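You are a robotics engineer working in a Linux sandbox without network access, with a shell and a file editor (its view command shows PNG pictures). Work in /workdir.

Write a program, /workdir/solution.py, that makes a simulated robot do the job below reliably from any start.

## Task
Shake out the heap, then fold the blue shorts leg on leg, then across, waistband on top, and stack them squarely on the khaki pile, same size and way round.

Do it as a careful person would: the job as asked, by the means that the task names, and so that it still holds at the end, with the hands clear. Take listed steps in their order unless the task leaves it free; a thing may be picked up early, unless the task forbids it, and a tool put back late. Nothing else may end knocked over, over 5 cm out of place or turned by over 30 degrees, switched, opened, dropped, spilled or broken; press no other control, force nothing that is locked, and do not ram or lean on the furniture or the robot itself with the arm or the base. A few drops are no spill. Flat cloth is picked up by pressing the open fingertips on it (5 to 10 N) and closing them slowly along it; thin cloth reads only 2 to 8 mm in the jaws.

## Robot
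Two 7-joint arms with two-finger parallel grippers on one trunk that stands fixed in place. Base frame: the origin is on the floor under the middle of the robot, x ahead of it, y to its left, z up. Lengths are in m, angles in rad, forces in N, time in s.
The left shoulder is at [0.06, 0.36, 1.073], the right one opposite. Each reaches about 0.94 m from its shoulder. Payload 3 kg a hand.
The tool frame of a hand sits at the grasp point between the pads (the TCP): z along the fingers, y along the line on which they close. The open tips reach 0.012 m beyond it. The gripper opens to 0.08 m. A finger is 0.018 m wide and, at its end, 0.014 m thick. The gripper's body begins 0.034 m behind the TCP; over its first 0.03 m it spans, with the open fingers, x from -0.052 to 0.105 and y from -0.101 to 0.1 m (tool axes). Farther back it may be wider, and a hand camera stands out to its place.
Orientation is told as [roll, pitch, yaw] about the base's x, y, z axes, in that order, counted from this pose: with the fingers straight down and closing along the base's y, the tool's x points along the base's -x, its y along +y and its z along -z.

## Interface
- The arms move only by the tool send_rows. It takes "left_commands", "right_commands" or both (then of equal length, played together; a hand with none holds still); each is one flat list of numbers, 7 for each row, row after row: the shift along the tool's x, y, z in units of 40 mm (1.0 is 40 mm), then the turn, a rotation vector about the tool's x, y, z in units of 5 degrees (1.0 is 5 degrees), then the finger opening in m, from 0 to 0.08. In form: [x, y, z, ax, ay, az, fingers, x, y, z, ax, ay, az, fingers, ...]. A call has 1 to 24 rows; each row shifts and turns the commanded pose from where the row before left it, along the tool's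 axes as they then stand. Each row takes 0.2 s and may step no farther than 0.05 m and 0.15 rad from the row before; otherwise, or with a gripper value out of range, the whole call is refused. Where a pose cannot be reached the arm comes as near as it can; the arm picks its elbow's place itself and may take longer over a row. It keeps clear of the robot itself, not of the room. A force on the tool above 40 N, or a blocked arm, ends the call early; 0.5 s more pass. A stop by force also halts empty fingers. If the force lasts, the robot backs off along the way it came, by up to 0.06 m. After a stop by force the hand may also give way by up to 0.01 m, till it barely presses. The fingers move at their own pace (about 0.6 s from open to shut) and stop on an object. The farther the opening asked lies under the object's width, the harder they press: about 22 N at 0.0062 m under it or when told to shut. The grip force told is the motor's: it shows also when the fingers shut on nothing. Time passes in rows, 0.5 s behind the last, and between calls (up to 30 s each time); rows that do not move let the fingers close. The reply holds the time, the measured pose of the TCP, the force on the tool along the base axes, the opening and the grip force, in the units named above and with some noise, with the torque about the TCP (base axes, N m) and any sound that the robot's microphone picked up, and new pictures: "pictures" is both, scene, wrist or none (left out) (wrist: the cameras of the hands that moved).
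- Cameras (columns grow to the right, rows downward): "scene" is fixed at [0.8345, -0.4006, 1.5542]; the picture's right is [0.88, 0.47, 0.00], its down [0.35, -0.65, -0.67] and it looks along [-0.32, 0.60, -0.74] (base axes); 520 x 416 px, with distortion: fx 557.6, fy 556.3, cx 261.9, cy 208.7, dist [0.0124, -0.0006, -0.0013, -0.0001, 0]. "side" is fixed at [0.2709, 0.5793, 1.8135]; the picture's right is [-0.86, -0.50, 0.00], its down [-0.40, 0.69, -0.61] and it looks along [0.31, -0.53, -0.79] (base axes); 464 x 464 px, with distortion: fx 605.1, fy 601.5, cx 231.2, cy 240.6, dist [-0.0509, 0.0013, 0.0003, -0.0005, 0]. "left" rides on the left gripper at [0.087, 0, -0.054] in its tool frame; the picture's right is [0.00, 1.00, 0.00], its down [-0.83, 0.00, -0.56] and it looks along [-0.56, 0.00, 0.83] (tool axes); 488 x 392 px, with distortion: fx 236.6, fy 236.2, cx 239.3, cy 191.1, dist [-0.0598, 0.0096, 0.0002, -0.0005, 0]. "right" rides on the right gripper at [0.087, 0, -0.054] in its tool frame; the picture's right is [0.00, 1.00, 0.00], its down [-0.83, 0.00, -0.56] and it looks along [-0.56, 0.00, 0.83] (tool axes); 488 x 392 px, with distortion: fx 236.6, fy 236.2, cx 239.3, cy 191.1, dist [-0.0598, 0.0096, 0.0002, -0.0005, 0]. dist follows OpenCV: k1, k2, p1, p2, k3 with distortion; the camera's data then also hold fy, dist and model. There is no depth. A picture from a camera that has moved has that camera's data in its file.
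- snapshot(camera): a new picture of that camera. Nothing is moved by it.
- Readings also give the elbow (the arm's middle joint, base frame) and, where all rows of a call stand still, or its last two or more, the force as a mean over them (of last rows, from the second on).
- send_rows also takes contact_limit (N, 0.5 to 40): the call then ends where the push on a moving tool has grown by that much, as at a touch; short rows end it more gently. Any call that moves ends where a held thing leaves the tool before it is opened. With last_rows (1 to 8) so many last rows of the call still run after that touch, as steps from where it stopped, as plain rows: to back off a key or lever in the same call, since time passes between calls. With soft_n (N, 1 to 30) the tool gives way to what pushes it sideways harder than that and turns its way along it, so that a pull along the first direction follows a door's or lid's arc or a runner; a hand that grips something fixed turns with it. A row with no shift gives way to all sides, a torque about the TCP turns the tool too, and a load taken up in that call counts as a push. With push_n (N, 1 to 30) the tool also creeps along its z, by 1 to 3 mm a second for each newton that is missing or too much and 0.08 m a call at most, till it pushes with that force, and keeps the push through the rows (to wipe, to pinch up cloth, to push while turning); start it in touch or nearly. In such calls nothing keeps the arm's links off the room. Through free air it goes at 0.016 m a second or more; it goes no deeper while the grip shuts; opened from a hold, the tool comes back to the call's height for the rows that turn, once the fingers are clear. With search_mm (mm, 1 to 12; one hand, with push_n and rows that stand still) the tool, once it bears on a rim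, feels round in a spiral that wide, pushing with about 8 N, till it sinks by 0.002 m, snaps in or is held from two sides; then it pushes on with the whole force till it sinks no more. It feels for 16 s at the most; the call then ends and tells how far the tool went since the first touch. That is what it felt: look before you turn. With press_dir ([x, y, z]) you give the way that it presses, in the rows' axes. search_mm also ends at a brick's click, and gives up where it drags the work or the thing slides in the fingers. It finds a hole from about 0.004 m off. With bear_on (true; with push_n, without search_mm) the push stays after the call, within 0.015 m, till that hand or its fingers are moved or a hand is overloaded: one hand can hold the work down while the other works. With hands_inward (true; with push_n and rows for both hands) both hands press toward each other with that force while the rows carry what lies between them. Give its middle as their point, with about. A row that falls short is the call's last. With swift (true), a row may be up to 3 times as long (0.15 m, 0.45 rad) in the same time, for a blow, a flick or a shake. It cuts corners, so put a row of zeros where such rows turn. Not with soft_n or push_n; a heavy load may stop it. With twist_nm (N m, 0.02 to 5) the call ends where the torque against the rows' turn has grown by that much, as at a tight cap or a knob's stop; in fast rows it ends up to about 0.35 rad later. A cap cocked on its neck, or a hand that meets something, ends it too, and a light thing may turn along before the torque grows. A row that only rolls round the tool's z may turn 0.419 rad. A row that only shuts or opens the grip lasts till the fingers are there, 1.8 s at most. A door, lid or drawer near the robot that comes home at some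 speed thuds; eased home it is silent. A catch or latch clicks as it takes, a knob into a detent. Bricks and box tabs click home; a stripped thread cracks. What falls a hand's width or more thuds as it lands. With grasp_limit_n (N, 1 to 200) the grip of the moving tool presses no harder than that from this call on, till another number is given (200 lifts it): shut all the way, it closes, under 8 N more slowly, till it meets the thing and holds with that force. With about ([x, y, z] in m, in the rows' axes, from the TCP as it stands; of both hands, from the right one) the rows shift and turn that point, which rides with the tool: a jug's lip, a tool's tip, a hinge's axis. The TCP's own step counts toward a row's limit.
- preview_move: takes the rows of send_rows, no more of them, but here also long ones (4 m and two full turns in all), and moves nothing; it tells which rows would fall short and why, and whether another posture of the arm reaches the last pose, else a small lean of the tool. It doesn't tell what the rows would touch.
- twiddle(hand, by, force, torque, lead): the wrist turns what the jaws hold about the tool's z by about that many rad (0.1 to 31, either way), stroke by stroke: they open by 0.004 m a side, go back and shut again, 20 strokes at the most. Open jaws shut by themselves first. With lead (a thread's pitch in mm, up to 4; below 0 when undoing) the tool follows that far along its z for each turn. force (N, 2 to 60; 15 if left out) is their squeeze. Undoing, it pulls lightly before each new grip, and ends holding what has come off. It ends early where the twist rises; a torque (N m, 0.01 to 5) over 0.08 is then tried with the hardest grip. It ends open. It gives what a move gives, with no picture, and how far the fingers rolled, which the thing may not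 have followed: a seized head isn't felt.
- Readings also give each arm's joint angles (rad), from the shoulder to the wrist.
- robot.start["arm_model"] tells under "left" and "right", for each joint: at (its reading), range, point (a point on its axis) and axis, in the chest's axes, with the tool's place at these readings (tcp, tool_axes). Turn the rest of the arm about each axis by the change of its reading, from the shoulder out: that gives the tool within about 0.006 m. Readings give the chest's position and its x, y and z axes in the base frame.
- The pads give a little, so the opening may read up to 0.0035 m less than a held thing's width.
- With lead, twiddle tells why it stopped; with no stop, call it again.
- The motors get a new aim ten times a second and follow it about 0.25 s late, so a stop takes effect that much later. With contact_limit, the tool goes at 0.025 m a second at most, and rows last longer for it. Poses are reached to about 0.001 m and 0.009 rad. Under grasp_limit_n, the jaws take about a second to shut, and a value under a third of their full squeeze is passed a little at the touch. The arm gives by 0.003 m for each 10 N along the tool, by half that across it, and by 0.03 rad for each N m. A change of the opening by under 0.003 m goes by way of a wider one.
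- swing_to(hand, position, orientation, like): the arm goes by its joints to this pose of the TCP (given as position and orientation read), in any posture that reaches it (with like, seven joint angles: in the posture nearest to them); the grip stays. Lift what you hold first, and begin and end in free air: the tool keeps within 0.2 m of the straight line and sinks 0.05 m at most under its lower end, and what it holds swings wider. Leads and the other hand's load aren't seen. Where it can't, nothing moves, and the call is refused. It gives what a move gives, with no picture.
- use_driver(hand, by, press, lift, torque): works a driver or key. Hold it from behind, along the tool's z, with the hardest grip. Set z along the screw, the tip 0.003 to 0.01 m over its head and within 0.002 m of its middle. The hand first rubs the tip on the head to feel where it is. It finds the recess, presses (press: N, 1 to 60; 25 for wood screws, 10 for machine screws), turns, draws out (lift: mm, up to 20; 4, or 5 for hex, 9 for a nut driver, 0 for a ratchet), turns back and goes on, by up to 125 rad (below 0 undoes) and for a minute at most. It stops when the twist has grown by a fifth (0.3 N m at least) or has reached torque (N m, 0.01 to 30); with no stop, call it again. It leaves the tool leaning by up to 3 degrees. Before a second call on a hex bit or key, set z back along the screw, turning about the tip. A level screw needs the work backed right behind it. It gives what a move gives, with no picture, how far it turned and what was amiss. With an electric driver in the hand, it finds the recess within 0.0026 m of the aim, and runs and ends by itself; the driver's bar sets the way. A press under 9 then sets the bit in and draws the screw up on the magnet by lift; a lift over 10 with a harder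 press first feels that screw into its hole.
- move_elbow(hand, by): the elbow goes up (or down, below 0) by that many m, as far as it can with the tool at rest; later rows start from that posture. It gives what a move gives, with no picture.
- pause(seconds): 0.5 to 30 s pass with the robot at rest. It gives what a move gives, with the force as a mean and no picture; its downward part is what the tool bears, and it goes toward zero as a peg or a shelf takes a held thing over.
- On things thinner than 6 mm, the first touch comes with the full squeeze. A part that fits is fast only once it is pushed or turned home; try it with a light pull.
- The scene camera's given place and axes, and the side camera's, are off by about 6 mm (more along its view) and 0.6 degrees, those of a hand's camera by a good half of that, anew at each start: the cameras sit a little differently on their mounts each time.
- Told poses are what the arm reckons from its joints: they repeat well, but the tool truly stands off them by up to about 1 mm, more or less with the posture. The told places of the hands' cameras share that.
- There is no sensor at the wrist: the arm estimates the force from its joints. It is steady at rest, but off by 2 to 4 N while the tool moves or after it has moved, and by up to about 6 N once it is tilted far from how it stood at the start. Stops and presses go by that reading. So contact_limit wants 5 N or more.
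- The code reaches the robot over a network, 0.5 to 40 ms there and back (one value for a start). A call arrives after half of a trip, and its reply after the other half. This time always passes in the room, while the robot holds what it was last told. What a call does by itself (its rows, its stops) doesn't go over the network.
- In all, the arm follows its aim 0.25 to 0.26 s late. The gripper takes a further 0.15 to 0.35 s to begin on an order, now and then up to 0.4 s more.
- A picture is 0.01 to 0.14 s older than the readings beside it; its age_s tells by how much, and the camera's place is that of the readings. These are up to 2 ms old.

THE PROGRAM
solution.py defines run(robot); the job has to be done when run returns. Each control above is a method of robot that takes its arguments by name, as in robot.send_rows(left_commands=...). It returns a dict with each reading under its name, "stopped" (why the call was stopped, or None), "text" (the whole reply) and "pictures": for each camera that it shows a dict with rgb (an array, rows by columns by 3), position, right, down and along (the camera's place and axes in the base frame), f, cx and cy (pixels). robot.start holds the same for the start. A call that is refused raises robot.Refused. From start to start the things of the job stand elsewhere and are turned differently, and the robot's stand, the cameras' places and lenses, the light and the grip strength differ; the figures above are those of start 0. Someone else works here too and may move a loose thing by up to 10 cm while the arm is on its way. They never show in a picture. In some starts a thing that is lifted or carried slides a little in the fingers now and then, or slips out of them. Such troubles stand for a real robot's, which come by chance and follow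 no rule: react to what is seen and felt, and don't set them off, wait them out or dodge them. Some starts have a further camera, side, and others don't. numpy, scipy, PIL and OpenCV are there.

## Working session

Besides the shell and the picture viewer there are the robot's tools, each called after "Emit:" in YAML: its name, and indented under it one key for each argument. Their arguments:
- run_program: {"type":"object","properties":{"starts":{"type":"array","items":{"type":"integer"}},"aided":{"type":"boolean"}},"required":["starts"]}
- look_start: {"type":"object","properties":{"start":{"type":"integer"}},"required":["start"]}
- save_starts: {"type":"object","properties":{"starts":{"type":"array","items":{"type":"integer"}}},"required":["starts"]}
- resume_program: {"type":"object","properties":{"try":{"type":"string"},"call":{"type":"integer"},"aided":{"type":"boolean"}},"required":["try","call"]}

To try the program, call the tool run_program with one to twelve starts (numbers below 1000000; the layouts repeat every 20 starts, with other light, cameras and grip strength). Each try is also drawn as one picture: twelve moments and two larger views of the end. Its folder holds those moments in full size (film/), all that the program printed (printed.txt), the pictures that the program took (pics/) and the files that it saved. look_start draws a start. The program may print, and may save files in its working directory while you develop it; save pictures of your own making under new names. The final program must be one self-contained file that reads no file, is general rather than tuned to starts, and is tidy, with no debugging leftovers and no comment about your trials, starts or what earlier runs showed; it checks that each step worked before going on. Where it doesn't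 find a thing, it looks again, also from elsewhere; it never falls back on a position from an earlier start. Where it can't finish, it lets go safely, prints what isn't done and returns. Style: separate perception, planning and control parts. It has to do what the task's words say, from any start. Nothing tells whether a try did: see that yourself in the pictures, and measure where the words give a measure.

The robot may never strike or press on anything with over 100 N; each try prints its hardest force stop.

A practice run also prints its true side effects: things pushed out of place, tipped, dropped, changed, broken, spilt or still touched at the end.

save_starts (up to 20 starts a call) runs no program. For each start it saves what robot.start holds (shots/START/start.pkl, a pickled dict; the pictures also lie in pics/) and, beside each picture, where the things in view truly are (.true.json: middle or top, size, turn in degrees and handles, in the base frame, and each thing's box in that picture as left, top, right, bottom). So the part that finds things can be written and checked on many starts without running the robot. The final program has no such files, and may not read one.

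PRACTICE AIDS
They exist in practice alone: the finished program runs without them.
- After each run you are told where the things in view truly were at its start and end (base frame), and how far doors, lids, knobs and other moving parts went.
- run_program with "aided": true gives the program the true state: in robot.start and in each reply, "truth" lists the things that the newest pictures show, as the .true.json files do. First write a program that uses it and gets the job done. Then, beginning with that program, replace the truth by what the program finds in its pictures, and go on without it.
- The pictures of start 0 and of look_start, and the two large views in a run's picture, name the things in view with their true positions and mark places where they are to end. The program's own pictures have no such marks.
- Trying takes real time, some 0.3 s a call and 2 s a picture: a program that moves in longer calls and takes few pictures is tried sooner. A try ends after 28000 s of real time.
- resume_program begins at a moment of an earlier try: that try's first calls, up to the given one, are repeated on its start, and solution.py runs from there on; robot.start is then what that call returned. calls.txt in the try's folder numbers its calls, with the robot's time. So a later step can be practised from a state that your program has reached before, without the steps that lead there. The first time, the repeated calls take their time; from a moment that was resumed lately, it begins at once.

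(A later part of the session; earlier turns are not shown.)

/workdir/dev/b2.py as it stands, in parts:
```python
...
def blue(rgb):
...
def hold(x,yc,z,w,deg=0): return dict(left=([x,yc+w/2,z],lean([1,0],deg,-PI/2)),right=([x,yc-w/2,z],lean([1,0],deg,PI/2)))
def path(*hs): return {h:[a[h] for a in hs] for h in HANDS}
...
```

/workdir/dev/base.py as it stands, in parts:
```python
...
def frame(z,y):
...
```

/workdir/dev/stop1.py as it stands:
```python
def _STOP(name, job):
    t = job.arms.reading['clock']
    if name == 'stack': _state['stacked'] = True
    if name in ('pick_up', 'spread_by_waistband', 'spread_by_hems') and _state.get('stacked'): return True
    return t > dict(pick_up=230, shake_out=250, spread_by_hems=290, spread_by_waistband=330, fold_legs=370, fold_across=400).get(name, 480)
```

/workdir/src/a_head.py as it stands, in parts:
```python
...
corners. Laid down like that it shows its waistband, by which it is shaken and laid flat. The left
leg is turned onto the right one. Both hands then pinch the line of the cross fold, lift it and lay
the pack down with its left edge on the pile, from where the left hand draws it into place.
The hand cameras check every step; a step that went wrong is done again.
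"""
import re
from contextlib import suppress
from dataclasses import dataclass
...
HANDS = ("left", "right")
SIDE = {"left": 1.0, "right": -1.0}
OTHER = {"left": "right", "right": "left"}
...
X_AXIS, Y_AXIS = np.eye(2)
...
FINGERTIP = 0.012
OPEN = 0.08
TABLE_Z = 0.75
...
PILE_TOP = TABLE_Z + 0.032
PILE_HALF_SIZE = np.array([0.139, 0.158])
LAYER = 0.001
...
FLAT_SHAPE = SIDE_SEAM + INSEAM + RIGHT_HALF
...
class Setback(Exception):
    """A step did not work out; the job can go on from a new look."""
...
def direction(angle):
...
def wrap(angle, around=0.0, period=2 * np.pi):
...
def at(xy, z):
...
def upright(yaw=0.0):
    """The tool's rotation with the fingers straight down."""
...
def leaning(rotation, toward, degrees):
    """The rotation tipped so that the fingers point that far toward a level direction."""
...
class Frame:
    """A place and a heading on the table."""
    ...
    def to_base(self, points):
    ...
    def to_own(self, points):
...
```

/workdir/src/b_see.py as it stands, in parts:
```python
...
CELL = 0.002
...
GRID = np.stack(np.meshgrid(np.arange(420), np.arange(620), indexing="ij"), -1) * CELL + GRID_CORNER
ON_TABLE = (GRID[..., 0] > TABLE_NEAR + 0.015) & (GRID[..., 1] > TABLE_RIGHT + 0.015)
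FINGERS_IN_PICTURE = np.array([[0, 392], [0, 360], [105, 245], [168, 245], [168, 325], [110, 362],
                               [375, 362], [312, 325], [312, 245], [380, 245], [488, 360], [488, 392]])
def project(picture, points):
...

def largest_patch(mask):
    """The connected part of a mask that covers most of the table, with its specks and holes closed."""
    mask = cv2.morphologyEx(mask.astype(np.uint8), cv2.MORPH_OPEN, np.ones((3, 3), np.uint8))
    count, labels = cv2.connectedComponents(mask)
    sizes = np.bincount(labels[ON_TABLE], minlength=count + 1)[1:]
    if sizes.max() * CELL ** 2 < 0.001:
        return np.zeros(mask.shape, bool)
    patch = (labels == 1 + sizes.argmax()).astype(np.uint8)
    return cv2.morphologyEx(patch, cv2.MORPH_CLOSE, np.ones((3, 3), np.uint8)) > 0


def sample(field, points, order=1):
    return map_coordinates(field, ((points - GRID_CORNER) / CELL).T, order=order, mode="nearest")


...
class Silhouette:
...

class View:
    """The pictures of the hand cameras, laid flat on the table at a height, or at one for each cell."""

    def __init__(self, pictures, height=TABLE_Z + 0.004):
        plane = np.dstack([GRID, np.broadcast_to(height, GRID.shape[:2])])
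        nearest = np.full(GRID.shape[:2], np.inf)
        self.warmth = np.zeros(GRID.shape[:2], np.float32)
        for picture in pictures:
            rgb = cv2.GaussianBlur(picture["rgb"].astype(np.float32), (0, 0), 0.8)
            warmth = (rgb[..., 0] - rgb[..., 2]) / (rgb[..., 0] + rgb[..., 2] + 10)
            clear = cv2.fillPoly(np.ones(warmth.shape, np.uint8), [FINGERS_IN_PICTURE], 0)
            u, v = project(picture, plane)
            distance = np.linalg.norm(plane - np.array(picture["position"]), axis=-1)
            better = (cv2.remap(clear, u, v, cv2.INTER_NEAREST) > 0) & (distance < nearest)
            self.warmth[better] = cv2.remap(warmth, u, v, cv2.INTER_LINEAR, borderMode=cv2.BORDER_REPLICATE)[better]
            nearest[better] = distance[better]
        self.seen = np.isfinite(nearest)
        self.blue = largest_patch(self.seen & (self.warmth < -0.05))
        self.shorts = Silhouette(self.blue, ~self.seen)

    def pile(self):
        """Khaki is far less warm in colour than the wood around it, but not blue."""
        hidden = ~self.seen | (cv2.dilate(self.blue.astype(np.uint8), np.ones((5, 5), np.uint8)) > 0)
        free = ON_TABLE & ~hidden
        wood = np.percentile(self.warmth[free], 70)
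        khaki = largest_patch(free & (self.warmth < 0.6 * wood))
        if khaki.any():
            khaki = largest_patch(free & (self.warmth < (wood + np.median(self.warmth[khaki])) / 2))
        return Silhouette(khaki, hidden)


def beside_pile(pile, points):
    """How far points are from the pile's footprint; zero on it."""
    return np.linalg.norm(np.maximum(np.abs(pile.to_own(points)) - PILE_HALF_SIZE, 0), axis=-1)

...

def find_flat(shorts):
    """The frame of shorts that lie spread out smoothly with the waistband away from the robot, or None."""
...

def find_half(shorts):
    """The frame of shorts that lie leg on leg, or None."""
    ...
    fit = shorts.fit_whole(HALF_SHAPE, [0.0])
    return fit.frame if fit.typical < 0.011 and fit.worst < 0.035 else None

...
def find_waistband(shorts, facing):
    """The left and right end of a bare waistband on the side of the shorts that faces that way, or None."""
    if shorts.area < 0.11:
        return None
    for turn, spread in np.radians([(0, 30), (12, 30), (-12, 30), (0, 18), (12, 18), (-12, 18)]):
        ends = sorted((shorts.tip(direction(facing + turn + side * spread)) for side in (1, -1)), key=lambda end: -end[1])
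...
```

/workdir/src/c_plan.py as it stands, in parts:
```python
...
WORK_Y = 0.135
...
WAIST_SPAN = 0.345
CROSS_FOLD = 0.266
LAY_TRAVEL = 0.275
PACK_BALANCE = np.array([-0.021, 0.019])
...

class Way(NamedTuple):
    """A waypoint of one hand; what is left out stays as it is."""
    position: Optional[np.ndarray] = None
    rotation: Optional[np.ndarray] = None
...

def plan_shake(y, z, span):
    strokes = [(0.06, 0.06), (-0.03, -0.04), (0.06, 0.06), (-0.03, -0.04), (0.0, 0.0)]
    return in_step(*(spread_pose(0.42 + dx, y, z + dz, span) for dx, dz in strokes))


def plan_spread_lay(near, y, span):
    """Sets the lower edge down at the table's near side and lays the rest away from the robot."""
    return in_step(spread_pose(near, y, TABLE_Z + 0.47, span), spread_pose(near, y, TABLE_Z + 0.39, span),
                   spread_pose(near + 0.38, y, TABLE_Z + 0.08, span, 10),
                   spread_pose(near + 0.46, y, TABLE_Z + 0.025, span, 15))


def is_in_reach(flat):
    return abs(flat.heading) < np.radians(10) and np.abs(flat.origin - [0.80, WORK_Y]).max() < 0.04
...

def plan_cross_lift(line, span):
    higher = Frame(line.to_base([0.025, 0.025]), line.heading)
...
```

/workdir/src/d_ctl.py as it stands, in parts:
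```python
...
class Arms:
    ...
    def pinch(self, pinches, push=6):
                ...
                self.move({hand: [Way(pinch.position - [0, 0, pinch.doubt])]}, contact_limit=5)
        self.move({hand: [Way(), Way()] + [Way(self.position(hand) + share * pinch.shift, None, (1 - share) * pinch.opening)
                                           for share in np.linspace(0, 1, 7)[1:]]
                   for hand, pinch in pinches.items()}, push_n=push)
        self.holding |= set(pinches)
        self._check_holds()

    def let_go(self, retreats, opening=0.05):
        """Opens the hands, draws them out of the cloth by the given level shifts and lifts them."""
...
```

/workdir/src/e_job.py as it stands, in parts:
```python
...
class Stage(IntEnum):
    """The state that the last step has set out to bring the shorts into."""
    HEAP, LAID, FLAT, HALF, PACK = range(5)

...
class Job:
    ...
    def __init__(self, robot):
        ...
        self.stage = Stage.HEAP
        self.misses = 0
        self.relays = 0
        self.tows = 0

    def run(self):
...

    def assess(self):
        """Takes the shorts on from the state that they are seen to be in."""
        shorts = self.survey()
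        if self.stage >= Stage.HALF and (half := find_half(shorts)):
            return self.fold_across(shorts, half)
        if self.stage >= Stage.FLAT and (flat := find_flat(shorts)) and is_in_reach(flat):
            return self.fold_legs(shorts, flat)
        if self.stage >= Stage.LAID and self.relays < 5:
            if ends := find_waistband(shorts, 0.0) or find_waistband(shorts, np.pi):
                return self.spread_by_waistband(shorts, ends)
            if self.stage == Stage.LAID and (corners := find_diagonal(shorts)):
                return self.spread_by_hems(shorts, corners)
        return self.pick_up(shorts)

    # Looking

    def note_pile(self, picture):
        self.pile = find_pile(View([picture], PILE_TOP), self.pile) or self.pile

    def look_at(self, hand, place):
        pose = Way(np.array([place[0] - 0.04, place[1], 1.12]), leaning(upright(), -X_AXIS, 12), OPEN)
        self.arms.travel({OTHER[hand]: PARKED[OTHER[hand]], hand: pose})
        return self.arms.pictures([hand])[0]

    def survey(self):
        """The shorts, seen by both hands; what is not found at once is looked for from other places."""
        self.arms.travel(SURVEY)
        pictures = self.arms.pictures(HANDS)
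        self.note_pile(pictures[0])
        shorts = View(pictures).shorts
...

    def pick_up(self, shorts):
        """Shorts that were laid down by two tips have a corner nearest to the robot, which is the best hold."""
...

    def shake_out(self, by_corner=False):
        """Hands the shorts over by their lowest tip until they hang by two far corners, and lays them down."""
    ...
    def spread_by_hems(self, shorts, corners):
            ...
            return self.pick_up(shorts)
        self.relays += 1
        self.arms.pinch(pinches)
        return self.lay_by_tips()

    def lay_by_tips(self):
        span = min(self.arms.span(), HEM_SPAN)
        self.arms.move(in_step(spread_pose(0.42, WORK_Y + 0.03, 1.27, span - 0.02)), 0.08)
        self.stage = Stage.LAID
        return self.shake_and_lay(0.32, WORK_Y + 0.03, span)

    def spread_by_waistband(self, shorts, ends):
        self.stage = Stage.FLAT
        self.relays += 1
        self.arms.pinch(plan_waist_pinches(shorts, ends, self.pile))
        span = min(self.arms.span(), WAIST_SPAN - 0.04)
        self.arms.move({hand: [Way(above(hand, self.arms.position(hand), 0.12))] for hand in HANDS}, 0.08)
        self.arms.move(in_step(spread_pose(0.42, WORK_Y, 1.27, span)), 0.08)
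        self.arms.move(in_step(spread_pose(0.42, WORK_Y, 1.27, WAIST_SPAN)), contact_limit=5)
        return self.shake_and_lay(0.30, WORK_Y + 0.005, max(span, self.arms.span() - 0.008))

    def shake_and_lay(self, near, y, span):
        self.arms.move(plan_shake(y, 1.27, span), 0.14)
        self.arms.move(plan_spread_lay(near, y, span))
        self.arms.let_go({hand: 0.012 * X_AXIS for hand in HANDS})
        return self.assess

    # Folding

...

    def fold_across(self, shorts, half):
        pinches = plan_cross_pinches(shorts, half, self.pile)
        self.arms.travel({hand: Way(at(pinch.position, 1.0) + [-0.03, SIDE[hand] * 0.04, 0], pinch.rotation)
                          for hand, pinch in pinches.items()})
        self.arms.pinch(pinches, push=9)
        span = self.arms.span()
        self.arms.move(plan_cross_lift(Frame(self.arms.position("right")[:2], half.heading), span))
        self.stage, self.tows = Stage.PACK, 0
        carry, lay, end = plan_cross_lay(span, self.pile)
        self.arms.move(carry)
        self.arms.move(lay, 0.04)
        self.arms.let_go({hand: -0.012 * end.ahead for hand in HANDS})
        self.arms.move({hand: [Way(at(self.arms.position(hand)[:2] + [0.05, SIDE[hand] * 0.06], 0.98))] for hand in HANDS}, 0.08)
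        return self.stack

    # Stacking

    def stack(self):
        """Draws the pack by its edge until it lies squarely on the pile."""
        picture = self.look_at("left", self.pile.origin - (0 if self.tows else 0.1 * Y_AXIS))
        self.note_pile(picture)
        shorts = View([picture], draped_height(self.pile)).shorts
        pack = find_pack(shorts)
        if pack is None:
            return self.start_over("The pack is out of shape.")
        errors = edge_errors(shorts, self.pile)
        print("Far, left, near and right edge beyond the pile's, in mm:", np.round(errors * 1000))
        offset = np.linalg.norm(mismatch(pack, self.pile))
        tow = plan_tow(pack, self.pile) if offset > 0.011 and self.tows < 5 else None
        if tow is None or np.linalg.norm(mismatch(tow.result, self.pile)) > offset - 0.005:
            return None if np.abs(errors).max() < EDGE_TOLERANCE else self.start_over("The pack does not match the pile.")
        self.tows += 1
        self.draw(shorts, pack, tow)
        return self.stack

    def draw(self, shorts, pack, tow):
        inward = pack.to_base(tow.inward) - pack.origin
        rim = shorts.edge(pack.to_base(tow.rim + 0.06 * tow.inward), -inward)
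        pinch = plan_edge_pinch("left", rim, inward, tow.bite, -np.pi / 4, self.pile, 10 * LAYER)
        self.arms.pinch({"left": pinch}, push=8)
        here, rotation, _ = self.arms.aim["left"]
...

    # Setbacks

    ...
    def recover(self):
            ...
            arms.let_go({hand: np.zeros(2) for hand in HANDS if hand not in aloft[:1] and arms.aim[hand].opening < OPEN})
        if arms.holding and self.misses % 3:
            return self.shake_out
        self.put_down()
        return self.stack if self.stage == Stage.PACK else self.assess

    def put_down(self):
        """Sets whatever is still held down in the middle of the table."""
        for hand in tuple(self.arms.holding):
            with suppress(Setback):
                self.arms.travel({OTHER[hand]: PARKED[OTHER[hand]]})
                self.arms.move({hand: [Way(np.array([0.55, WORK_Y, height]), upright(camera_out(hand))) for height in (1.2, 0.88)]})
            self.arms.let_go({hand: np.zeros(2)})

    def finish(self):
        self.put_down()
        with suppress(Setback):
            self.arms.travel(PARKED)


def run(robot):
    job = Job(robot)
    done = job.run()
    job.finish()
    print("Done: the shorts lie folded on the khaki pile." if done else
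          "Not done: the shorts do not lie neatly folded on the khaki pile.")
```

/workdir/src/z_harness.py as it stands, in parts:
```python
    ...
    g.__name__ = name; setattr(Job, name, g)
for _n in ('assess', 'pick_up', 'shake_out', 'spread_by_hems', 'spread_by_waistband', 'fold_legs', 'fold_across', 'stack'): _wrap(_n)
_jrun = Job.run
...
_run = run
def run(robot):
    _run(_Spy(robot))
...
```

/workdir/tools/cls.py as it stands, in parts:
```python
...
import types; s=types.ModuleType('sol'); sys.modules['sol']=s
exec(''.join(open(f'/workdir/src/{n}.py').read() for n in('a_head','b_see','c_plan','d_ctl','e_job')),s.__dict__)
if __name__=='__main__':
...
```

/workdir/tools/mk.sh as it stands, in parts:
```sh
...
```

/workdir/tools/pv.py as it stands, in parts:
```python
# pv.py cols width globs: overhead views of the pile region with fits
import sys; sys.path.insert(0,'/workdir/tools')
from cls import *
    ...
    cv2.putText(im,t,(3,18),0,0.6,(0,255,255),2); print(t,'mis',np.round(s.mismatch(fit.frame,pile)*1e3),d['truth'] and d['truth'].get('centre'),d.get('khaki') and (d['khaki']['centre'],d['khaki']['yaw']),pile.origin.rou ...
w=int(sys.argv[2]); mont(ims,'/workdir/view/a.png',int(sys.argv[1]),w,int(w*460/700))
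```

```bash
cd /workdir; cp -r src src_018; python - <<'E'
import re
def sub(path, old, new, count=1):
    t=open(path).read(); assert old in t, (path, old[:60]); open(path,'w').write(t.replace(old,new,count))
def between(path, a, b, new):
    t=open(path).read(); i=t.index(a); j=t.index(b,i) if b else len(t); open(path,'w').write(t[:i]+new+t[j:])
A,B,C,D,E=[f'src/{n}.py' for n in('a_head','b_see','c_plan','d_ctl','e_job')]
between(A,'leg is turned onto the right one.','"""\nimport re','''leg is turned onto the right one. Both hands then pinch the line of the cross fold, lift it and lay
the pack on the pile. The right arm cannot reach over the pile where it stands, so the left hand
slides it nearer for this and back to its place afterwards.
The hand cameras check every step; a step that went wrong is done again.
''')
# perception
between(B,'def largest_patch','def sample','''def largest_patch(mask):
    """The connected part of a mask that covers most of the table, with its specks and small holes closed."""
    mask = cv2.morphologyEx(mask.astype(np.uint8), cv2.MORPH_OPEN, np.ones((3, 3), np.uint8))
    count, labels = cv2.connectedComponents(mask)
    sizes = np.bincount(labels[ON_TABLE], minlength=count + 1)[1:]
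    if sizes.max() * CELL ** 2 < 0.001:
        return np.zeros(mask.shape, bool)
    patch = (labels == 1 + sizes.argmax()).astype(np.uint8)
    _, gaps = cv2.connectedComponents(1 - cv2.morphologyEx(patch, cv2.MORPH_CLOSE, np.ones((3, 3), np.uint8)))
    return (gaps == 0) | (np.bincount(gaps.ravel())[gaps] * CELL ** 2 < 0.002)


''')
between(B,'class View:','def beside_pile','''class View:
    """The pictures of the hand cameras, laid flat on the table at a height, or at one for each cell.

    Colour is told by how much colder it is than the wood of the table, which cancels a camera's cast.
    """

    def __init__(self, pictures, height=TABLE_Z + 0.004):
        plane = np.dstack([GRID, np.broadcast_to(height, GRID.shape[:2])])
        nearest = np.full(GRID.shape[:2], np.inf)
        self.coldness = np.zeros(GRID.shape[:2], np.float32)
        for picture in pictures:
            rgb = cv2.GaussianBlur(picture["rgb"].astype(np.float32), (0, 0), 0.8)
            clear = cv2.fillPoly(np.ones(rgb.shape[:2], np.uint8), [FINGERS_IN_PICTURE], 0)
            u, v = project(picture, plane)
            shown = cv2.remap(clear, u, v, cv2.INTER_NEAREST) > 0
            if not (shown & ON_TABLE).any():
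                continue
            warmth = cv2.remap((rgb[..., 0] - rgb[..., 2]) / (rgb[..., 0] + rgb[..., 2] + 10), u, v,
                               cv2.INTER_LINEAR, borderMode=cv2.BORDER_REPLICATE)
            distance = np.linalg.norm(plane - np.array(picture["position"]), axis=-1)
            better = shown & (distance < nearest)
            self.coldness[better] = np.percentile(warmth[shown & ON_TABLE], 80) - warmth[better]
            nearest[better] = distance[better]
        self.seen = np.isfinite(nearest)
        self.blue = largest_patch(self.coldness > BLUE_COLDNESS)
        self.shorts = Silhouette(self.blue, ~self.seen)

    def pile(self):
        hidden = ~self.seen | (cv2.dilate(self.blue.astype(np.uint8), np.ones((5, 5), np.uint8)) > 0)
        return Silhouette(largest_patch(ON_TABLE & ~hidden & (self.coldness > KHAKI_COLDNESS)), hidden)


''')
sub(B,'FINGERS_IN_PICTURE =','BLUE_COLDNESS, KHAKI_COLDNESS = 0.35, 0.11\nFINGERS_IN_PICTURE =')
between(B,'def find_flat','def find_half','''def find_flat(shorts, leeway):
    """The frame of shorts that lie spread out with the waistband away from the robot, or None."""
    if shorts.area < SPREAD_AREA:
        return None
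    fit = shorts.fit_whole(FLAT_SHAPE, [0.0])
    return fit.frame if fit.typical < 0.007 * leeway and fit.worst < 0.028 * leeway else None


def is_tucked(shorts):
    """Whether spread shorts lack so much of their length that the waistband must be folded over."""
    middle = shorts.middle
    return shorts.edge(middle + 0.1 * X_AXIS, X_AXIS)[0] - shorts.tip(-X_AXIS)[0] < 0.44


''')
sub(B,'BLUE_COLDNESS, KHAKI','SPREAD_AREA = 0.175\nBLUE_COLDNESS, KHAKI')
sub(B,'return fit.frame if fit.typical < 0.011 and fit.worst < 0.035 else None','return fit.frame if fit.typical < 0.007 and fit.worst < 0.045 else None')
sub(B,'''    if shorts.area < 0.11:
        return None
    for turn''','''    for turn''')
# planning
between(C,'LAY_TRAVEL = 0.275','\n\nclass Way','''LAY_TRAVEL = 0.25
FOLD_HOLD = np.array([-0.096, 0.12])
FOLD_SPAN = 0.2
''')
between(C,'def plan_cross_lift',None,'''def plan_fold_pinches(shorts, pack, pile):
    """Pinches that take a finished pack up again by its fold."""
    rotations = fold_pose(pack, 0.0, (0, 0), (0, 0), (13, 4))
    pinches = {}
    for hand, y in zip(HANDS, (FOLD_HOLD[1], FOLD_HOLD[1] - FOLD_SPAN + 0.01)):
        rim = shorts.edge(pack.to_base([-0.06, y]), -pack.ahead)
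        pinches[hand] = plan_pinch(rim + 0.014 * pack.ahead, rotations[hand].rotation, 0.05, pile, 10 * LAYER, 0.02 * pack.ahead)
    return pinches


def plan_cross_lift(line, span):
    higher = Frame(line.to_base([0.025, 0.0]), line.heading)
    return in_step(fold_pose(line, span, (0.87, 0.87), (0, 0), (13, 6)),
                   fold_pose(higher, span, (1.09, 1.09), (10, 10), (12, 12)))


def plan_cross_lay(span, pile, hold):
    """Carries the hanging pack over the far side of the pile and lays it toward the robot.

    The hold is where the left hand is to end, in the pile's frame.
    """
    def pose(out, height, forward):
        line = Frame(pile.to_base(hold + [out, -span]), pile.heading)
        return fold_pose(line, span, (PILE_TOP + height,) * 2, forward, (8, 15))

    carry = in_step(pose(LAY_TRAVEL - 0.05, 0.32, (35, 45)), pose(LAY_TRAVEL, 0.30, (45, 55)))
    lay = in_step(pose(LAY_TRAVEL, 0.255, (45, 55)), pose(0.19, 0.18, (45, 50)), pose(0.115, 0.12, (35, 42)),
                  pose(0.04, 0.06, (20, 33)), pose(0.0, 0.036, (15, 30)))
    return carry, lay


def lay_reach(pile):
    """How far the right arm has to stretch to lay the pack on a pile."""
    return max(reach_of("right", pile.to_base(FOLD_HOLD + [out, -FOLD_SPAN])) + margin
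               for out, margin in ((LAY_TRAVEL, 0.0), (0.0, 0.045)))


def plan_stacking_place(pile):
    """The nearest place to slide the pile to that the right arm can lay the pack on; a turn shortens the way."""
    turn = np.clip(np.radians(-14) - pile.heading, np.radians(-22), 0.0)
    way = direction(pile.heading + turn / 2 - np.pi / 2)
    for distance in np.arange(0.02, 0.4, 0.005):
        place = Frame(pile.origin + distance * way, pile.heading + max(turn, -distance / PILE_TURN_RADIUS))
        if lay_reach(place) < FULL_REACH - 0.015:
            break
    return place


def plan_pile_push(pile, goal, side):
    """The way down beside the pile, the push along an arc and the way out, for both open fingertips.

    On the right side the hand leans back, so that the tips pass under whatever lies on the pile.
    """
    lean = 0.0 if side > 0 else 28.0

    def pose(frame, gap=0.0, lift=0.0):
        rotation = leaning(upright(frame.heading - np.pi / 2), -side * frame.left, lean)
        tip = at(frame.to_base([0.0, side * (PILE_HALF_SIZE[1] + 0.009 + gap)]), TABLE_Z + 0.004 + 0.009 * np.sin(np.radians(lean)))
        return Way(tip - FINGERTIP * rotation[:, 2] + [0, 0, lift], rotation, OPEN)

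    chord, turn = goal.origin - pile.origin, wrap(goal.heading - pile.heading)
    bulge = turn / 2 * np.array([chord[1], -chord[0]])
    arc = [Frame(pile.origin + share * chord + share * (1 - share) * bulge, pile.heading + share * turn)
           for share in np.linspace(0, 1, 9)]
    descent = [pose(pile, 0.03, lift) for lift in (0.14, 0.04, 0.0)]
    return descent, [pose(frame) for frame in arc], [pose(goal, 0.025), pose(goal, 0.035, 0.12)]


def is_clear_of(shorts, pile):
    """Whether the shorts leave room for a hand at the right side of the pile."""
    return beside_pile(pile, shorts.points).min() > 0.08
''')
sub(C,'FOLD_SPAN = 0.2\n','FOLD_SPAN = 0.2\nPILE_TURN_RADIUS = 0.33\n')
between(C,'def plan_shake','def is_in_reach','''def plan_shake(y, z, span):
    """Flaps the hanging shorts to and fro, then from side to side, which opens edges that have curled in."""
    strokes = 2 * [(0.07, 0.0, 0.05), (-0.03, 0.0, -0.04)] + 2 * [(0.0, 0.06, 0.02), (0.0, -0.06, -0.02)]
    strokes += [(0.16, 0.0, 0.04), (-0.02, 0.0, 0.0), (0.16, 0.0, 0.04), (0.0, 0.0, 0.0)]
    return in_step(*(spread_pose(0.42 + dx, y + dy, z + dz, span) for dx, dy, dz in strokes))


def plan_spread_lay(profile, y, span):
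    """Sets the lower edge down at the table's near side and lays the rest away from the robot."""
    return in_step(*(spread_pose(x, y, TABLE_Z + height, span, lean) for x, height, lean in profile))


''')
sub(C,'CROSS_FOLD =','''# Lays as (x, height, lean). Shorts held by their hems hang down by a length that varies, so that lay starts out flat.
WAIST_LAY = [(0.30, 0.47, 0), (0.30, 0.39, 0), (0.68, 0.08, 10), (0.76, 0.025, 15)]
HEM_LAY = [(0.29, 0.50, 0), (0.43, 0.39, 0), (0.71, 0.09, 10), (0.79, 0.025, 15)]
CROSS_FOLD =''')
# control
between(D,'        self.move({hand: [Way(), Way()] + [Way(self.position','        self.holding |= set(pinches)','''        closing = {hand: [Way(), Way()] + [Way(self.position(hand) + share * pinch.shift, None, (1 - share) * pinch.opening)
                                           for share in np.linspace(0, 1, 7)[1:]]
                   for hand, pinch in pinches.items()}
        try:
            self.move(closing, push_n=push)
        except Unreached:
            self.move({hand: [Way(opening=0.0), Way()] for hand in pinches})
''')
sub(D,'    def let_go(','''    def push(self, hand, descent, stroke, retreat):
        """Sets the fingers down beside a thing, feeling whether they land on it, and pushes it along."""
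        self.move({hand: descent[:-1]}, 0.08)
        self.move({hand: descent[-1:]}, contact_limit=10)
        if self.position(hand)[2] > descent[-1].position[2] + 0.005:
            raise Setback("the fingers did not get down beside the pile")
        self.move({hand: stroke}, 0.02)
        self.move({hand: retreat})

    def let_go(''')
# job
sub(E,'''        self.relays = 0
        self.tows = 0
''','''        self.pile_home = None
        self.lays = []
''')
between(E,'    def assess(self)','    # Looking','''    def assess(self):
        """Takes the shorts on from the state that they are seen to be in."""
        shorts = self.survey()
        if self.stage >= Stage.HALF and (half := find_half(shorts)):
            return self.fold_across(shorts, half) if lay_reach(self.pile) < FULL_REACH else self.fetch_pile()
        if self.pile_home:
            return self.return_pile() if is_clear_of(shorts, self.pile) else self.move_aside(shorts)
        if self.stage >= Stage.FLAT and shorts.area > SPREAD_AREA:
            return self.assess_spread(shorts)
        if self.stage >= Stage.LAID and len(self.lays) < 6:
            if shorts.area > 0.11 and (ends := find_waistband(shorts, np.pi)):
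                return self.spread_by_waistband(shorts, ends)
            if self.lays[-1:] == ["tips"] and (corners := find_diagonal(shorts)):
                return self.spread_by_hems(shorts, corners)
        return self.pick_up(shorts)

    def assess_spread(self, shorts):
        """Folds spread shorts or lays them anew; a slight pleat that outlasts several shakes is let pass."""
        tries = self.lays.count("waistband")
        flat = find_flat(shorts, leeway=1.0 if tries < 2 else 1.5)
        if flat and is_in_reach(flat):
            return self.fold_legs(shorts, flat)
        if is_tucked(shorts) and tries < 4:
            return self.spread_by_hems(shorts, [shorts.tip(direction(side * np.radians(135))) for side in (1, -1)])
        if tries < 4 and (ends := find_waistband(shorts, 0.0)):
            return self.spread_by_waistband(shorts, ends)
        return self.pick_up(shorts)

''')
between(E,'    def pick_up(self','    def shake_out','''    def take_hold(self, shorts, corner=None):
        hand, pinch = plan_first_pinch(shorts, self.pile, self.misses % 3, corner)
        self.stage = Stage.HEAP
        self.arms.travel({OTHER[hand]: PARKED[OTHER[hand]], hand: Way(above(hand, pinch.position, 0.14), pinch.rotation)})
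        self.arms.pinch({hand: pinch})

    def pick_up(self, shorts):
        """Shorts that were laid down by two tips have a corner nearest to the robot, which is the best hold."""
        corner = shorts.tip(-X_AXIS) if self.stage == Stage.LAID and len(self.lays) < 6 else None
        if corner is None:
            self.lays = []
        self.take_hold(shorts, corner)
        return self.shake_out(by_corner=corner is not None)

''')
sub(E,'''        self.misses = 0
        return self.lay_by_tips()''','''        self.misses = 0
        return self.lay_by_tips("tips")''')
between(E,'        self.relays += 1\n        self.arms.pinch(pinches)','    # Folding','''        self.arms.pinch(pinches)
        return self.lay_by_tips("hems")

    def lay_by_tips(self, kind):
        span = min(self.arms.span(), HEM_SPAN)
        self.arms.move(in_step(spread_pose(0.42, WORK_Y + 0.03, 1.27, span - 0.02)), 0.08)
        self.stage = Stage.LAID
        return self.shake_and_lay(kind, HEM_LAY, WORK_Y + 0.03, span)

    def spread_by_waistband(self, shorts, ends):
        self.stage = Stage.FLAT
        self.arms.pinch(plan_waist_pinches(shorts, ends, self.pile))
        span = min(self.arms.span(), WAIST_SPAN - 0.04)
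        self.arms.move({hand: [Way(above(hand, self.arms.position(hand), 0.12))] for hand in HANDS}, 0.08)
        self.arms.move(in_step(spread_pose(0.42, WORK_Y, 1.27, span)), 0.08)
        self.arms.move(in_step(spread_pose(0.42, WORK_Y, 1.27, WAIST_SPAN)), contact_limit=5)
        return self.shake_and_lay("waistband", WAIST_LAY, WORK_Y + 0.005, max(span, self.arms.span() - 0.008))

    def shake_and_lay(self, kind, profile, y, span):
        self.arms.move(plan_shake(y, 1.27, span), 0.14)
        self.arms.move(plan_spread_lay(profile, y, span))
        self.arms.let_go({hand: 0.012 * X_AXIS for hand in HANDS})
        self.lays.append(kind)
        return self.assess

''')
between(E,'    def fold_across(self','    # Setbacks','''    def fold_across(self, shorts, half):
        self.pinch_fold(plan_cross_pinches(shorts, half, self.pile))
        self.lays = []
        return self.lay_pack(half.heading, FOLD_HOLD)

    def pinch_fold(self, pinches):
        self.arms.travel({hand: Way(at(pinch.position, 1.0) + [-0.03, SIDE[hand] * 0.04, 0], pinch.rotation)
                          for hand, pinch in pinches.items()})
        self.arms.pinch(pinches, push=9)

    # Stacking

    def fetch_pile(self):
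        self.pile_home = self.pile_home or self.pile
        self.slide_pile(plan_stacking_place(self.pile), side=1)
        return self.assess

    def slide_pile(self, goal, side):
        descent, stroke, retreat = plan_pile_push(self.pile, goal, side)
        self.arms.travel({"right": PARKED["right"], "left": descent[0]})
        self.arms.push("left", descent, stroke, retreat)
        self.pile = goal

    def lay_pack(self, heading, hold):
        span = self.arms.span()
        self.arms.move(plan_cross_lift(Frame(self.arms.position("right")[:2], heading), span))
        self.stage = Stage.PACK
        carry, lay = plan_cross_lay(span, self.pile, hold)
        self.arms.move(carry)
        self.arms.move(lay, 0.04)
        self.arms.let_go({hand: -0.012 * self.pile.ahead for hand in HANDS})
        self.lays.append("pack")
        return self.check_stack

    def look_at_pile(self):
        """What lies on the pile."""
        picture = self.look_at("left", self.pile.origin)
        self.note_pile(picture)
        return View([picture], draped_height(self.pile)).shorts

    def check_stack(self):
        """Lays a pack again that is in good shape but does not lie squarely on the pile."""
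        shorts = self.look_at_pile()
        pack = find_pack(shorts)
        if pack is None:
            return self.start_over("The pack is out of shape.")
        errors = edge_errors(shorts, self.pile)
        print("Far, left, near and right edge beyond the pile's, in mm:", np.round(errors * 1000))
        if np.abs(errors).max() < EDGE_TOLERANCE:
            self.stage = Stage.STACKED
            return self.return_pile
        if len(self.lays) > 2 or np.abs(errors[:2] + errors[2:]).max() > 2 * EDGE_TOLERANCE:
            return self.start_over("The pack does not match the pile.")
        if lay_reach(self.pile) > FULL_REACH:
            return self.start_over("The pile has left the right arm's reach.")
        self.pinch_fold(plan_fold_pinches(shorts, pack, self.pile))
        return self.lay_pack(pack.heading, pack.to_own(self.arms.position("left")[:2]))

    def return_pile(self):
        """Slides the pile back to where it stood."""
        for _ in range(3):
            if not self.pile_home or self.pile.to_own(self.pile_home.origin)[1] < 0.012:
                break
            self.slide_pile(self.pile_home, side=-1)
            shorts = self.look_at_pile()
            if self.stage == Stage.STACKED:
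                self.pile = find_pack(shorts) or self.pile
        self.pile_home = None
        return None if self.stage == Stage.STACKED else self.assess

    def move_aside(self, shorts):
        """Takes spoilt shorts away from the pile."""
        self.take_hold(shorts)
        self.put_down()
        return self.assess

''')
sub(E,'HEAP, LAID, FLAT, HALF, PACK = range(5)','HEAP, LAID, FLAT, HALF, PACK, STACKED = range(6)')
sub(E,'''        if arms.holding and self.misses % 3:
            return self.shake_out
        self.put_down()
        return self.stack if self.stage == Stage.PACK else self.assess''','''        if arms.holding and self.misses % 3 and not self.pile_home:
            return self.shake_out
        self.put_down()
        return {Stage.PACK: self.check_stack, Stage.STACKED: self.return_pile}.get(self.stage, self.assess)''')
between(E,'    def put_down(self)','def run(robot)','''    def put_down(self):
        """Lays whatever is still held on the right side of the table."""
        for hand in tuple(self.arms.holding):
            here = self.arms.position(hand)
            places = [(np.clip(here[0], 0.45, 0.6), here[1], 1.25), (0.62, 0.02, 1.3), (0.62, 0.02, 1.1), (0.5, 0.02, 0.86)]
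            self.stage = Stage.HEAP
            with suppress(Setback):
                self.arms.travel({OTHER[hand]: PARKED[OTHER[hand]]})
                self.arms.move({hand: [Way(np.array(place), outward(hand, place, 25)) for place in places]})
            self.arms.let_go({hand: np.zeros(2)})

    def finish(self):
        self.put_down()
        with suppress(Setback):
            self.return_pile()
        with suppress(Setback):
            self.arms.travel(PARKED)


''')
sub('src/z_harness.py',"'fold_across', 'stack')","'fold_across', 'fetch_pile', 'check_stack', 'return_pile', 'move_aside')")
E
sed -i "s/name == 'stack'/name == 'check_stack'/" dev/stop1.py
tools/mk.sh "$(cat dev/stop1.py)"; python tools/cls.py '018_start*/k*assess[FH][LA]*.pkl' | cut -c1-170; python - <<'E'
import sys; sys.path.insert(0,'/workdir/tools')
from cls import *
for f in sorted(glob.glob('/workdir/runs/018_start*/k01*.pkl')):
    d=pickle.load(open(f,'rb')); p=s.find_pile(s.View([d['pics']['left']],s.PILE_TOP)); k=d['khaki']
    g=s.plan_stacking_place(p)
    print(f[18:25],(p.to_own(k['centre'][:2])*1000).round(),round(np.degrees(p.heading)-k['yaw']-90,1),p.origin.round(3),round(np.degrees(p.heading)),'->',g.origin.round(3),round(np.degrees(g.heading)), 'right edge y',g.to_base([[-.139,-.158],[.139,-.158]]).round(2).tolist())
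for f in sorted(glob.glob('/workdir/runs/018_start*/k*FLAT.pkl')):
    d=pickle.load(open(f,'rb')); sh=s.View(list(d['pics'].values())).shorts
    print(f[18:29], round(sh.edge(sh.middle+0.1*s.X_AXIS,s.X_AXIS)[0]-sh.tip(-s.X_AXIS)[0],3),end='; ')
E
```

```text
1231 ../solution.py
018_start32/k07_assessFLAT A0.190 far ['3:6', '2:5'] near None diag ['3:6', '1:1'] tip ['1:1'] flat 17.6/62 [0.855 0.141] -2
018_start32/k08_assessFLAT A0.191 far ['3:6', '2:5'] near None diag ['3:5', '1:5'] tip ['1:5'] flat 16.9/63 [0.841 0.143] -2
018_start32/k09_assessFLAT A0.196 far ['3:6', '2:5'] near None diag ['3:5', '1:9'] tip ['1:9'] flat 14.4/53 [0.84  0.139] -0
018_start32/k10_assessFLAT A0.197 far ['3:6', '2:5'] near None diag ['3:5', '1:9'] tip ['1:9'] flat 13.7/51 [0.838 0.142] -0
018_start32/k11_assessFLAT A0.199 far ['3:5', '2:5'] near None diag None tip ['1:19'] flat 13.5/59 [0.835 0.143] -0
018_start33/k06_assessFLAT A0.224 far ['2:1', '3:1'] near None diag ['1:3', '3:0'] tip ['1:3'] flat 3.6/14 [0.8  0.14] 1
018_start33/k07_assessHALF A0.116 far None near None diag ['2:18', '0:1'] tip ['0:1'] half 2.9/16 [0.801 0.143] 1
018_start33/k10_assessHALF A0.079 far None near None diag None tip ['3:22']
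018_start34/k08_assessFLAT A0.221 far ['2:4', '3:5'] near None diag ['1:3', '3:4'] tip ['1:3'] flat 4.9/21 [0.802 0.143] 2
018_start34/k09_assessHALF A0.112 far None near None diag ['2:17', '1:2'] tip ['1:2'] half 2.8/13 [0.807 0.137] 1
018_start34/k12_assessHALF A0.080 far None near None diag None tip ['3:23']
018_start35/k07_assessFLAT A0.221 far ['3:1', '2:1'] near None diag ['0:2', '2:0'] tip ['0:2'] flat 3.4/22 [0.786 0.149] 2
018_start35/k08_assessHALF A0.111 far None near None diag None tip ['0:22'] half 3.6/12 [0.792 0.138] 0
018_start35/k11_assessHALF A0.077 far None near None diag None tip ['2:23']
018_start36/k08_assessFLAT A0.204 far ['3:2', '2:1'] near None diag ['3:1', '1:0'] tip ['1:0'] flat 13.2/68 [0.795 0.137] -0
018_start36/k09_assessFLAT A0.217 far ['3:0', '2:0'] near None diag ['0:1', '2:0'] tip ['0:1'] flat 5.9/27 [0.792 0.142] 3
018_start36/k13_assessFLAT A0.206 far ['3:1', '2:1'] near None diag ['0:0', '2:0'] tip ['0:0'] flat 11.3/57 [0.803 0.147] 2
018_start36/k14_assessFLAT A0.212 far ['3:1', '2:1'] near None diag ['0:1', '2:1'] tip ['0:1'] flat 7.0/41 [0.8   0.141] 1
018_start36/k15_assessFLAT A0.222 far ['3:1', '2:1'] near None diag ['0:0', '2:1'] tip ['0:0'] flat 3.6/18 [0.807 0.142] 3
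018_start36/k16_assessHALF A0.112 far None near None diag None tip ['0:4'] half 8.9/39 [0.799 0.14 ] 4
018_start37/k11_assessFLAT A0.205 far ['2:1', '3:0'] near None diag ['2:0', '0:16'] tip ['0:16'] flat 11.2/95 [0.797 0.131] -1
018_start37/k12_assessFLAT A0.219 far ['2:1', '3:1'] near None diag ['2:1', '0:15'] tip ['0:15'] flat 4.2/18 [0.797 0.13 ] -1
018_start37/k13_assessHALF A0.121 far None near None diag ['2:17', '0:1'] tip ['0:1'] half 6.1/26 [0.804 0.139] -2
018_start37/k20_assessHALF A0.087 far None near ['2:31', '1:12'] diag None tip ['1:17']
018_start38/k08_assessFLAT A0.201 far ['3:3', '2:1'] near None diag ['3:2', '1:0'] tip ['1:0'] flat 12.6/70 [0.803 0.148] -2
018_start38/k09_assessFLAT A0.195 far ['3:2', '2:1'] near None diag ['0:8', '2:1'] tip ['0:8'] flat 18.4/98 [0.775 0.147] 2
018_start38/k10_assessFLAT A0.205 far ['3:1', '2:1'] near None diag ['0:4', '2:1'] tip ['0:4'] flat 11.3/66 [0.785 0.146] -0
018_start39/k06_assessFLAT A0.203 far ['2:1', '3:0'] near None diag ['2:1', '0:0'] tip ['0:0'] flat 12.8/72 [0.772 0.147] -0
018_start39/k07_assessFLAT A0.219 far ['2:1', '3:1'] near None diag ['2:1', '0:2'] tip ['0:2'] flat 7.6/32 [0.785 0.147] -0
018_start39/k08_assessFLAT A0.218 far ['2:1', '3:1'] near None diag ['2:1', '0:2'] tip ['0:2'] flat 8.3/34 [0.783 0.146] -1
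018_start39/k09_assessFLAT A0.220 far ['2:1', '3:1'] near None diag ['2:1', '0:20'] tip ['0:20'] flat 7.4/28 [0.782 0.142] 0
018_start40/k09_assessFLAT A0.132 far ['1:12', '3:15'] near None diag None tip ['0:15']
018_start40/k10_assessFLAT A0.139 far None near None diag None tip ['0:14']
018_start41/k10_assessFLAT A0.222 far ['3:2', '2:1'] near None diag ['0:1', '2:1'] tip ['0:1'] flat 5.3/22 [0.792 0.135] 1
018_start41/k11_assessHALF A0.114 far None near None diag None tip ['0:20'] half 4.8/39 [0.78 0.14] 3Traceback (most recent call last):
  File "<stdin>", line 6, in <module>
TypeError: 'NoneType' object is not subscriptable
```

```bash
cd /workdir; sed -i 's/fit.typical < 0.007 and fit.worst < 0.045/fit.typical < 0.008 and fit.worst < 0.045/' src/b_see.py; python - <<'E'
import sys; sys.path.insert(0,'/workdir/tools')
from cls import *
import cv2
for r in sorted(glob.glob('/workdir/runs/018_start*')):
    ds=[pickle.load(open(f,'rb')) for f in sorted(glob.glob(r+'/k0[1-4]*.pkl'))]
    k=next(d['khaki'] for d in ds if d['khaki']); p=s.find_pile(s.View([ds[0]['pics']['left']],s.PILE_TOP))
    g=s.plan_stacking_place(p)
    print(r[-2:],(p.to_own(k['centre'][:2])*1000).round(),round(np.degrees(p.heading)-k['yaw']-90,1),p.origin.round(3),round(np.degrees(p.heading)),'->',g.origin.round(3),round(np.degrees(g.heading)), 'right corners',g.to_base([[-.139,-.158],[.139,-.158]]).round(2).tolist())
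for f in sorted(glob.glob('/workdir/runs/018_start*/k*FLAT.pkl')):
    d=pickle.load(open(f,'rb')); sh=s.View(list(d['pics'].values())).shorts
    print(f[23:29], round(sh.edge(sh.middle+0.1*s.X_AXIS,s.X_AXIS)[0]-sh.tip(-s.X_AXIS)[0],3),end='; ')
ims=[]
for f in ('37/k13_assessHALF','41/k11_assessHALF','34/k09_assessHALF','36/k15_assessFLAT'):
    d=pickle.load(open(f'/workdir/runs/018_start{f}.pkl','rb')); v=s.View(list(d['pics'].values()))
    m=np.clip((v.coldness+0.1)*400,0,255).astype(np.uint8); ims.append(np.dstack([m,m//2+(v.blue*100).astype(np.uint8),m])[::-1,::-1])
cv2.imwrite('/workdir/view/a.png',np.vstack([np.hstack(ims[:2]),np.hstack(ims[2:])]))
E
cat tools/mock.py | head -60
```

```text
30 [6. 2.] -0.0 [0.535 0.579] 15 -> [0.549 0.375] -7 right corners [[0.39, 0.24], [0.67, 0.2]]
31 [10. -1.] -0.2 [0.537 0.547] 10 -> [0.534 0.412] -12 right corners [[0.36, 0.29], [0.64, 0.23]]
32 [5. 5.] 0.2 [0.526 0.577] -1 -> [0.509 0.443] -14 right corners [[0.34, 0.32], [0.61, 0.26]]
33 [9. 5.] 0.3 [0.537 0.581] 5 -> [0.526 0.427] -14 right corners [[0.35, 0.31], [0.62, 0.24]]
34 [8. 1.] 0.0 [0.538 0.578] 1 -> [0.521 0.429] -14 right corners [[0.35, 0.31], [0.62, 0.24]]
35 [10.  2.] -0.4 [0.507 0.581] 10 -> [0.503 0.441] -12 right corners [[0.33, 0.32], [0.61, 0.26]]
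36 [10. -6.] 0.1 [0.513 0.595] 5 -> [0.501 0.446] -14 right corners [[0.33, 0.33], [0.6, 0.26]]
37 [7. 8.] 0.9 [0.487 0.55 ] -2 -> [0.475 0.47 ] -14 right corners [[0.3, 0.35], [0.57, 0.28]]
38 [ 8. -1.] 0.4 [0.543 0.592] 13 -> [0.552 0.382] -9 right corners [[0.39, 0.25], [0.67, 0.21]]
39 [12. 16.] -0.0 [0.521 0.534] -12 -> [0.501 0.446] -14 right corners [[0.33, 0.33], [0.6, 0.26]]
40 [10.  8.] 0.2 [0.513 0.578] -8 -> [0.489 0.455] -14 right corners [[0.32, 0.34], [0.59, 0.27]]
41 [2. 4.] -0.7 [0.522 0.542] -3 -> [0.507 0.443] -14 right corners [[0.33, 0.32], [0.6, 0.26]]
32/k07 0.41; 32/k08 0.406; 32/k09 0.407; 32/k10 0.409; 32/k11 0.401; 33/k06 0.472; 34/k08 0.47; 35/k07 0.472; 36/k08 0.481; 36/k09 0.466; 36/k13 0.479; 36/k14 0.462; 36/k15 0.474; 37/k11 0.45; 37/k12 0.456; 38/k08 0.466; 38/k09 0.473; 38/k10 0.462; 39/k06 0.46; 39/k07 0.474; 39/k08 0.473; 39/k09 0.47; 40/k09 0.374; 40/k10 0.389; 41/k10 0.487; import sys,os,pickle,glob
os.chdir('/tmp'); sys.path[:0]=['/workdir/dev','/workdir/tools']
import kin, numpy as np
from scipy.spatial.transform import Rotation as Rot
src=''.join(open(f'/workdir/src/{n}.py').read() for n in('a_head','b_see','c_plan','d_ctl','e_job'))
G={'__name__':'sol'}; import types; mod=types.ModuleType('sol'); sys.modules['sol']=mod; exec(compile(src,'sol','exec'),mod.__dict__)
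P=lambda f: pickle.load(open(f'/workdir/runs/{f}.pkl','rb'))['pics']
def both(f): return [(f,'left'),(f,'right')]
seq=both('017_start28/k01_shakeout')+[('017_start28/k02_shakeout','left'),('017_start28/k03_shakeout','right')]+both('017_start21/k04_turnover')+[('017_start28/k08_shakeout','right')]+both('017_start28/k04_turnover')+both('005_start0/k05_laid')+both('017_start29/k04_turnover')+both('017_start20/k19_foldlegs')+both('017_start27/k08_foldlegs')+[('016_start10/k01_pack','left'),('012_start10/k01_end','left'),('012_start10/k01_end','left')]
class Refused(Exception): pass
class Mock:
    Refused=Refused
    def __init__(s):
        s.start=pickle.load(open('/workdir/shots/0/start.pkl','rb')); s.p={h:np.array(s.start[h+'_position']) for h in mod.HANDS}; s.R={h:mod.upright() for h in mod.HANDS}; s.g={h:0.08 for h in mod.HANDS}; s.q={h:None for h in mod.HANDS}; s.n=0
    def rep(s):
        o={'stopped':None,'clock':0}
        for h in mod.HANDS: o[h+'_position']=list(s.p[h]); o[h+'_orientation']=list(Rot.from_matrix(s.R[h]@mod.FINGERS_DOWN).as_euler('xyz')); o[h+'_joint angles']=list(s.q[h]) if s.q[h] is not None else [0]*7; o[h+'_finger_gap']=max(s.g[h],0.005)
        return o
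    def send_rows(s,swift=False,**kw):
        s.n+=1; msg=''
        for h in mod.HANDS:
            rows=np.reshape(kw.get(h+'_commands',[]),(-1,7)); assert len(rows)<=24; worst=0
            for r in rows:
                assert np.linalg.norm(r[:3])*0.04<=(0.15 if swift else 0.05) and np.radians(np.linalg.norm(r[3:6])*5)<=(0.45 if swift else 0.15) and 0<=r[6]<=0.08,r
                s.p[h]=s.p[h]+s.R[h]@r[:3]*0.04; s.R[h]=s.R[h]@Rot.from_rotvec(np.radians(r[3:6]*5)).as_matrix(); s.g[h]=r[6]
                s.q[h],e1,e2=kin.ik(h,s.p[h],s.R[h],s.q[h]); worst=max(worst,e1,e2*0.1)
            if len(rows): msg+=f' {h[0]}{len(rows)} {s.p[h].round(3)} g{s.g[h]:.3f}'+(f' !!{worst:.3f} {s.q[h].round(2)}' if worst>0.003 else '')
        print(s.n,msg,[k for k in kw if 'commands' not in k]); return s.rep()
    def swing_to(s,hand,position,orientation,like):
        s.p[hand]=np.array(position); s.R[hand]=Rot.from_euler('xyz',orientation).as_matrix()@mod.FINGERS_DOWN; s.q[hand]=kin.ik(hand,s.p[hand],s.R[hand],like)[0]; print('swing',hand,s.q[hand].round(2)); return s.rep()
    def snapshot(s,camera):
        f,c=seq.pop(0); print('   snap',camera,f,c); return {'pictures':{camera:P(f)[c]}}
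mod.run(Mock())
```

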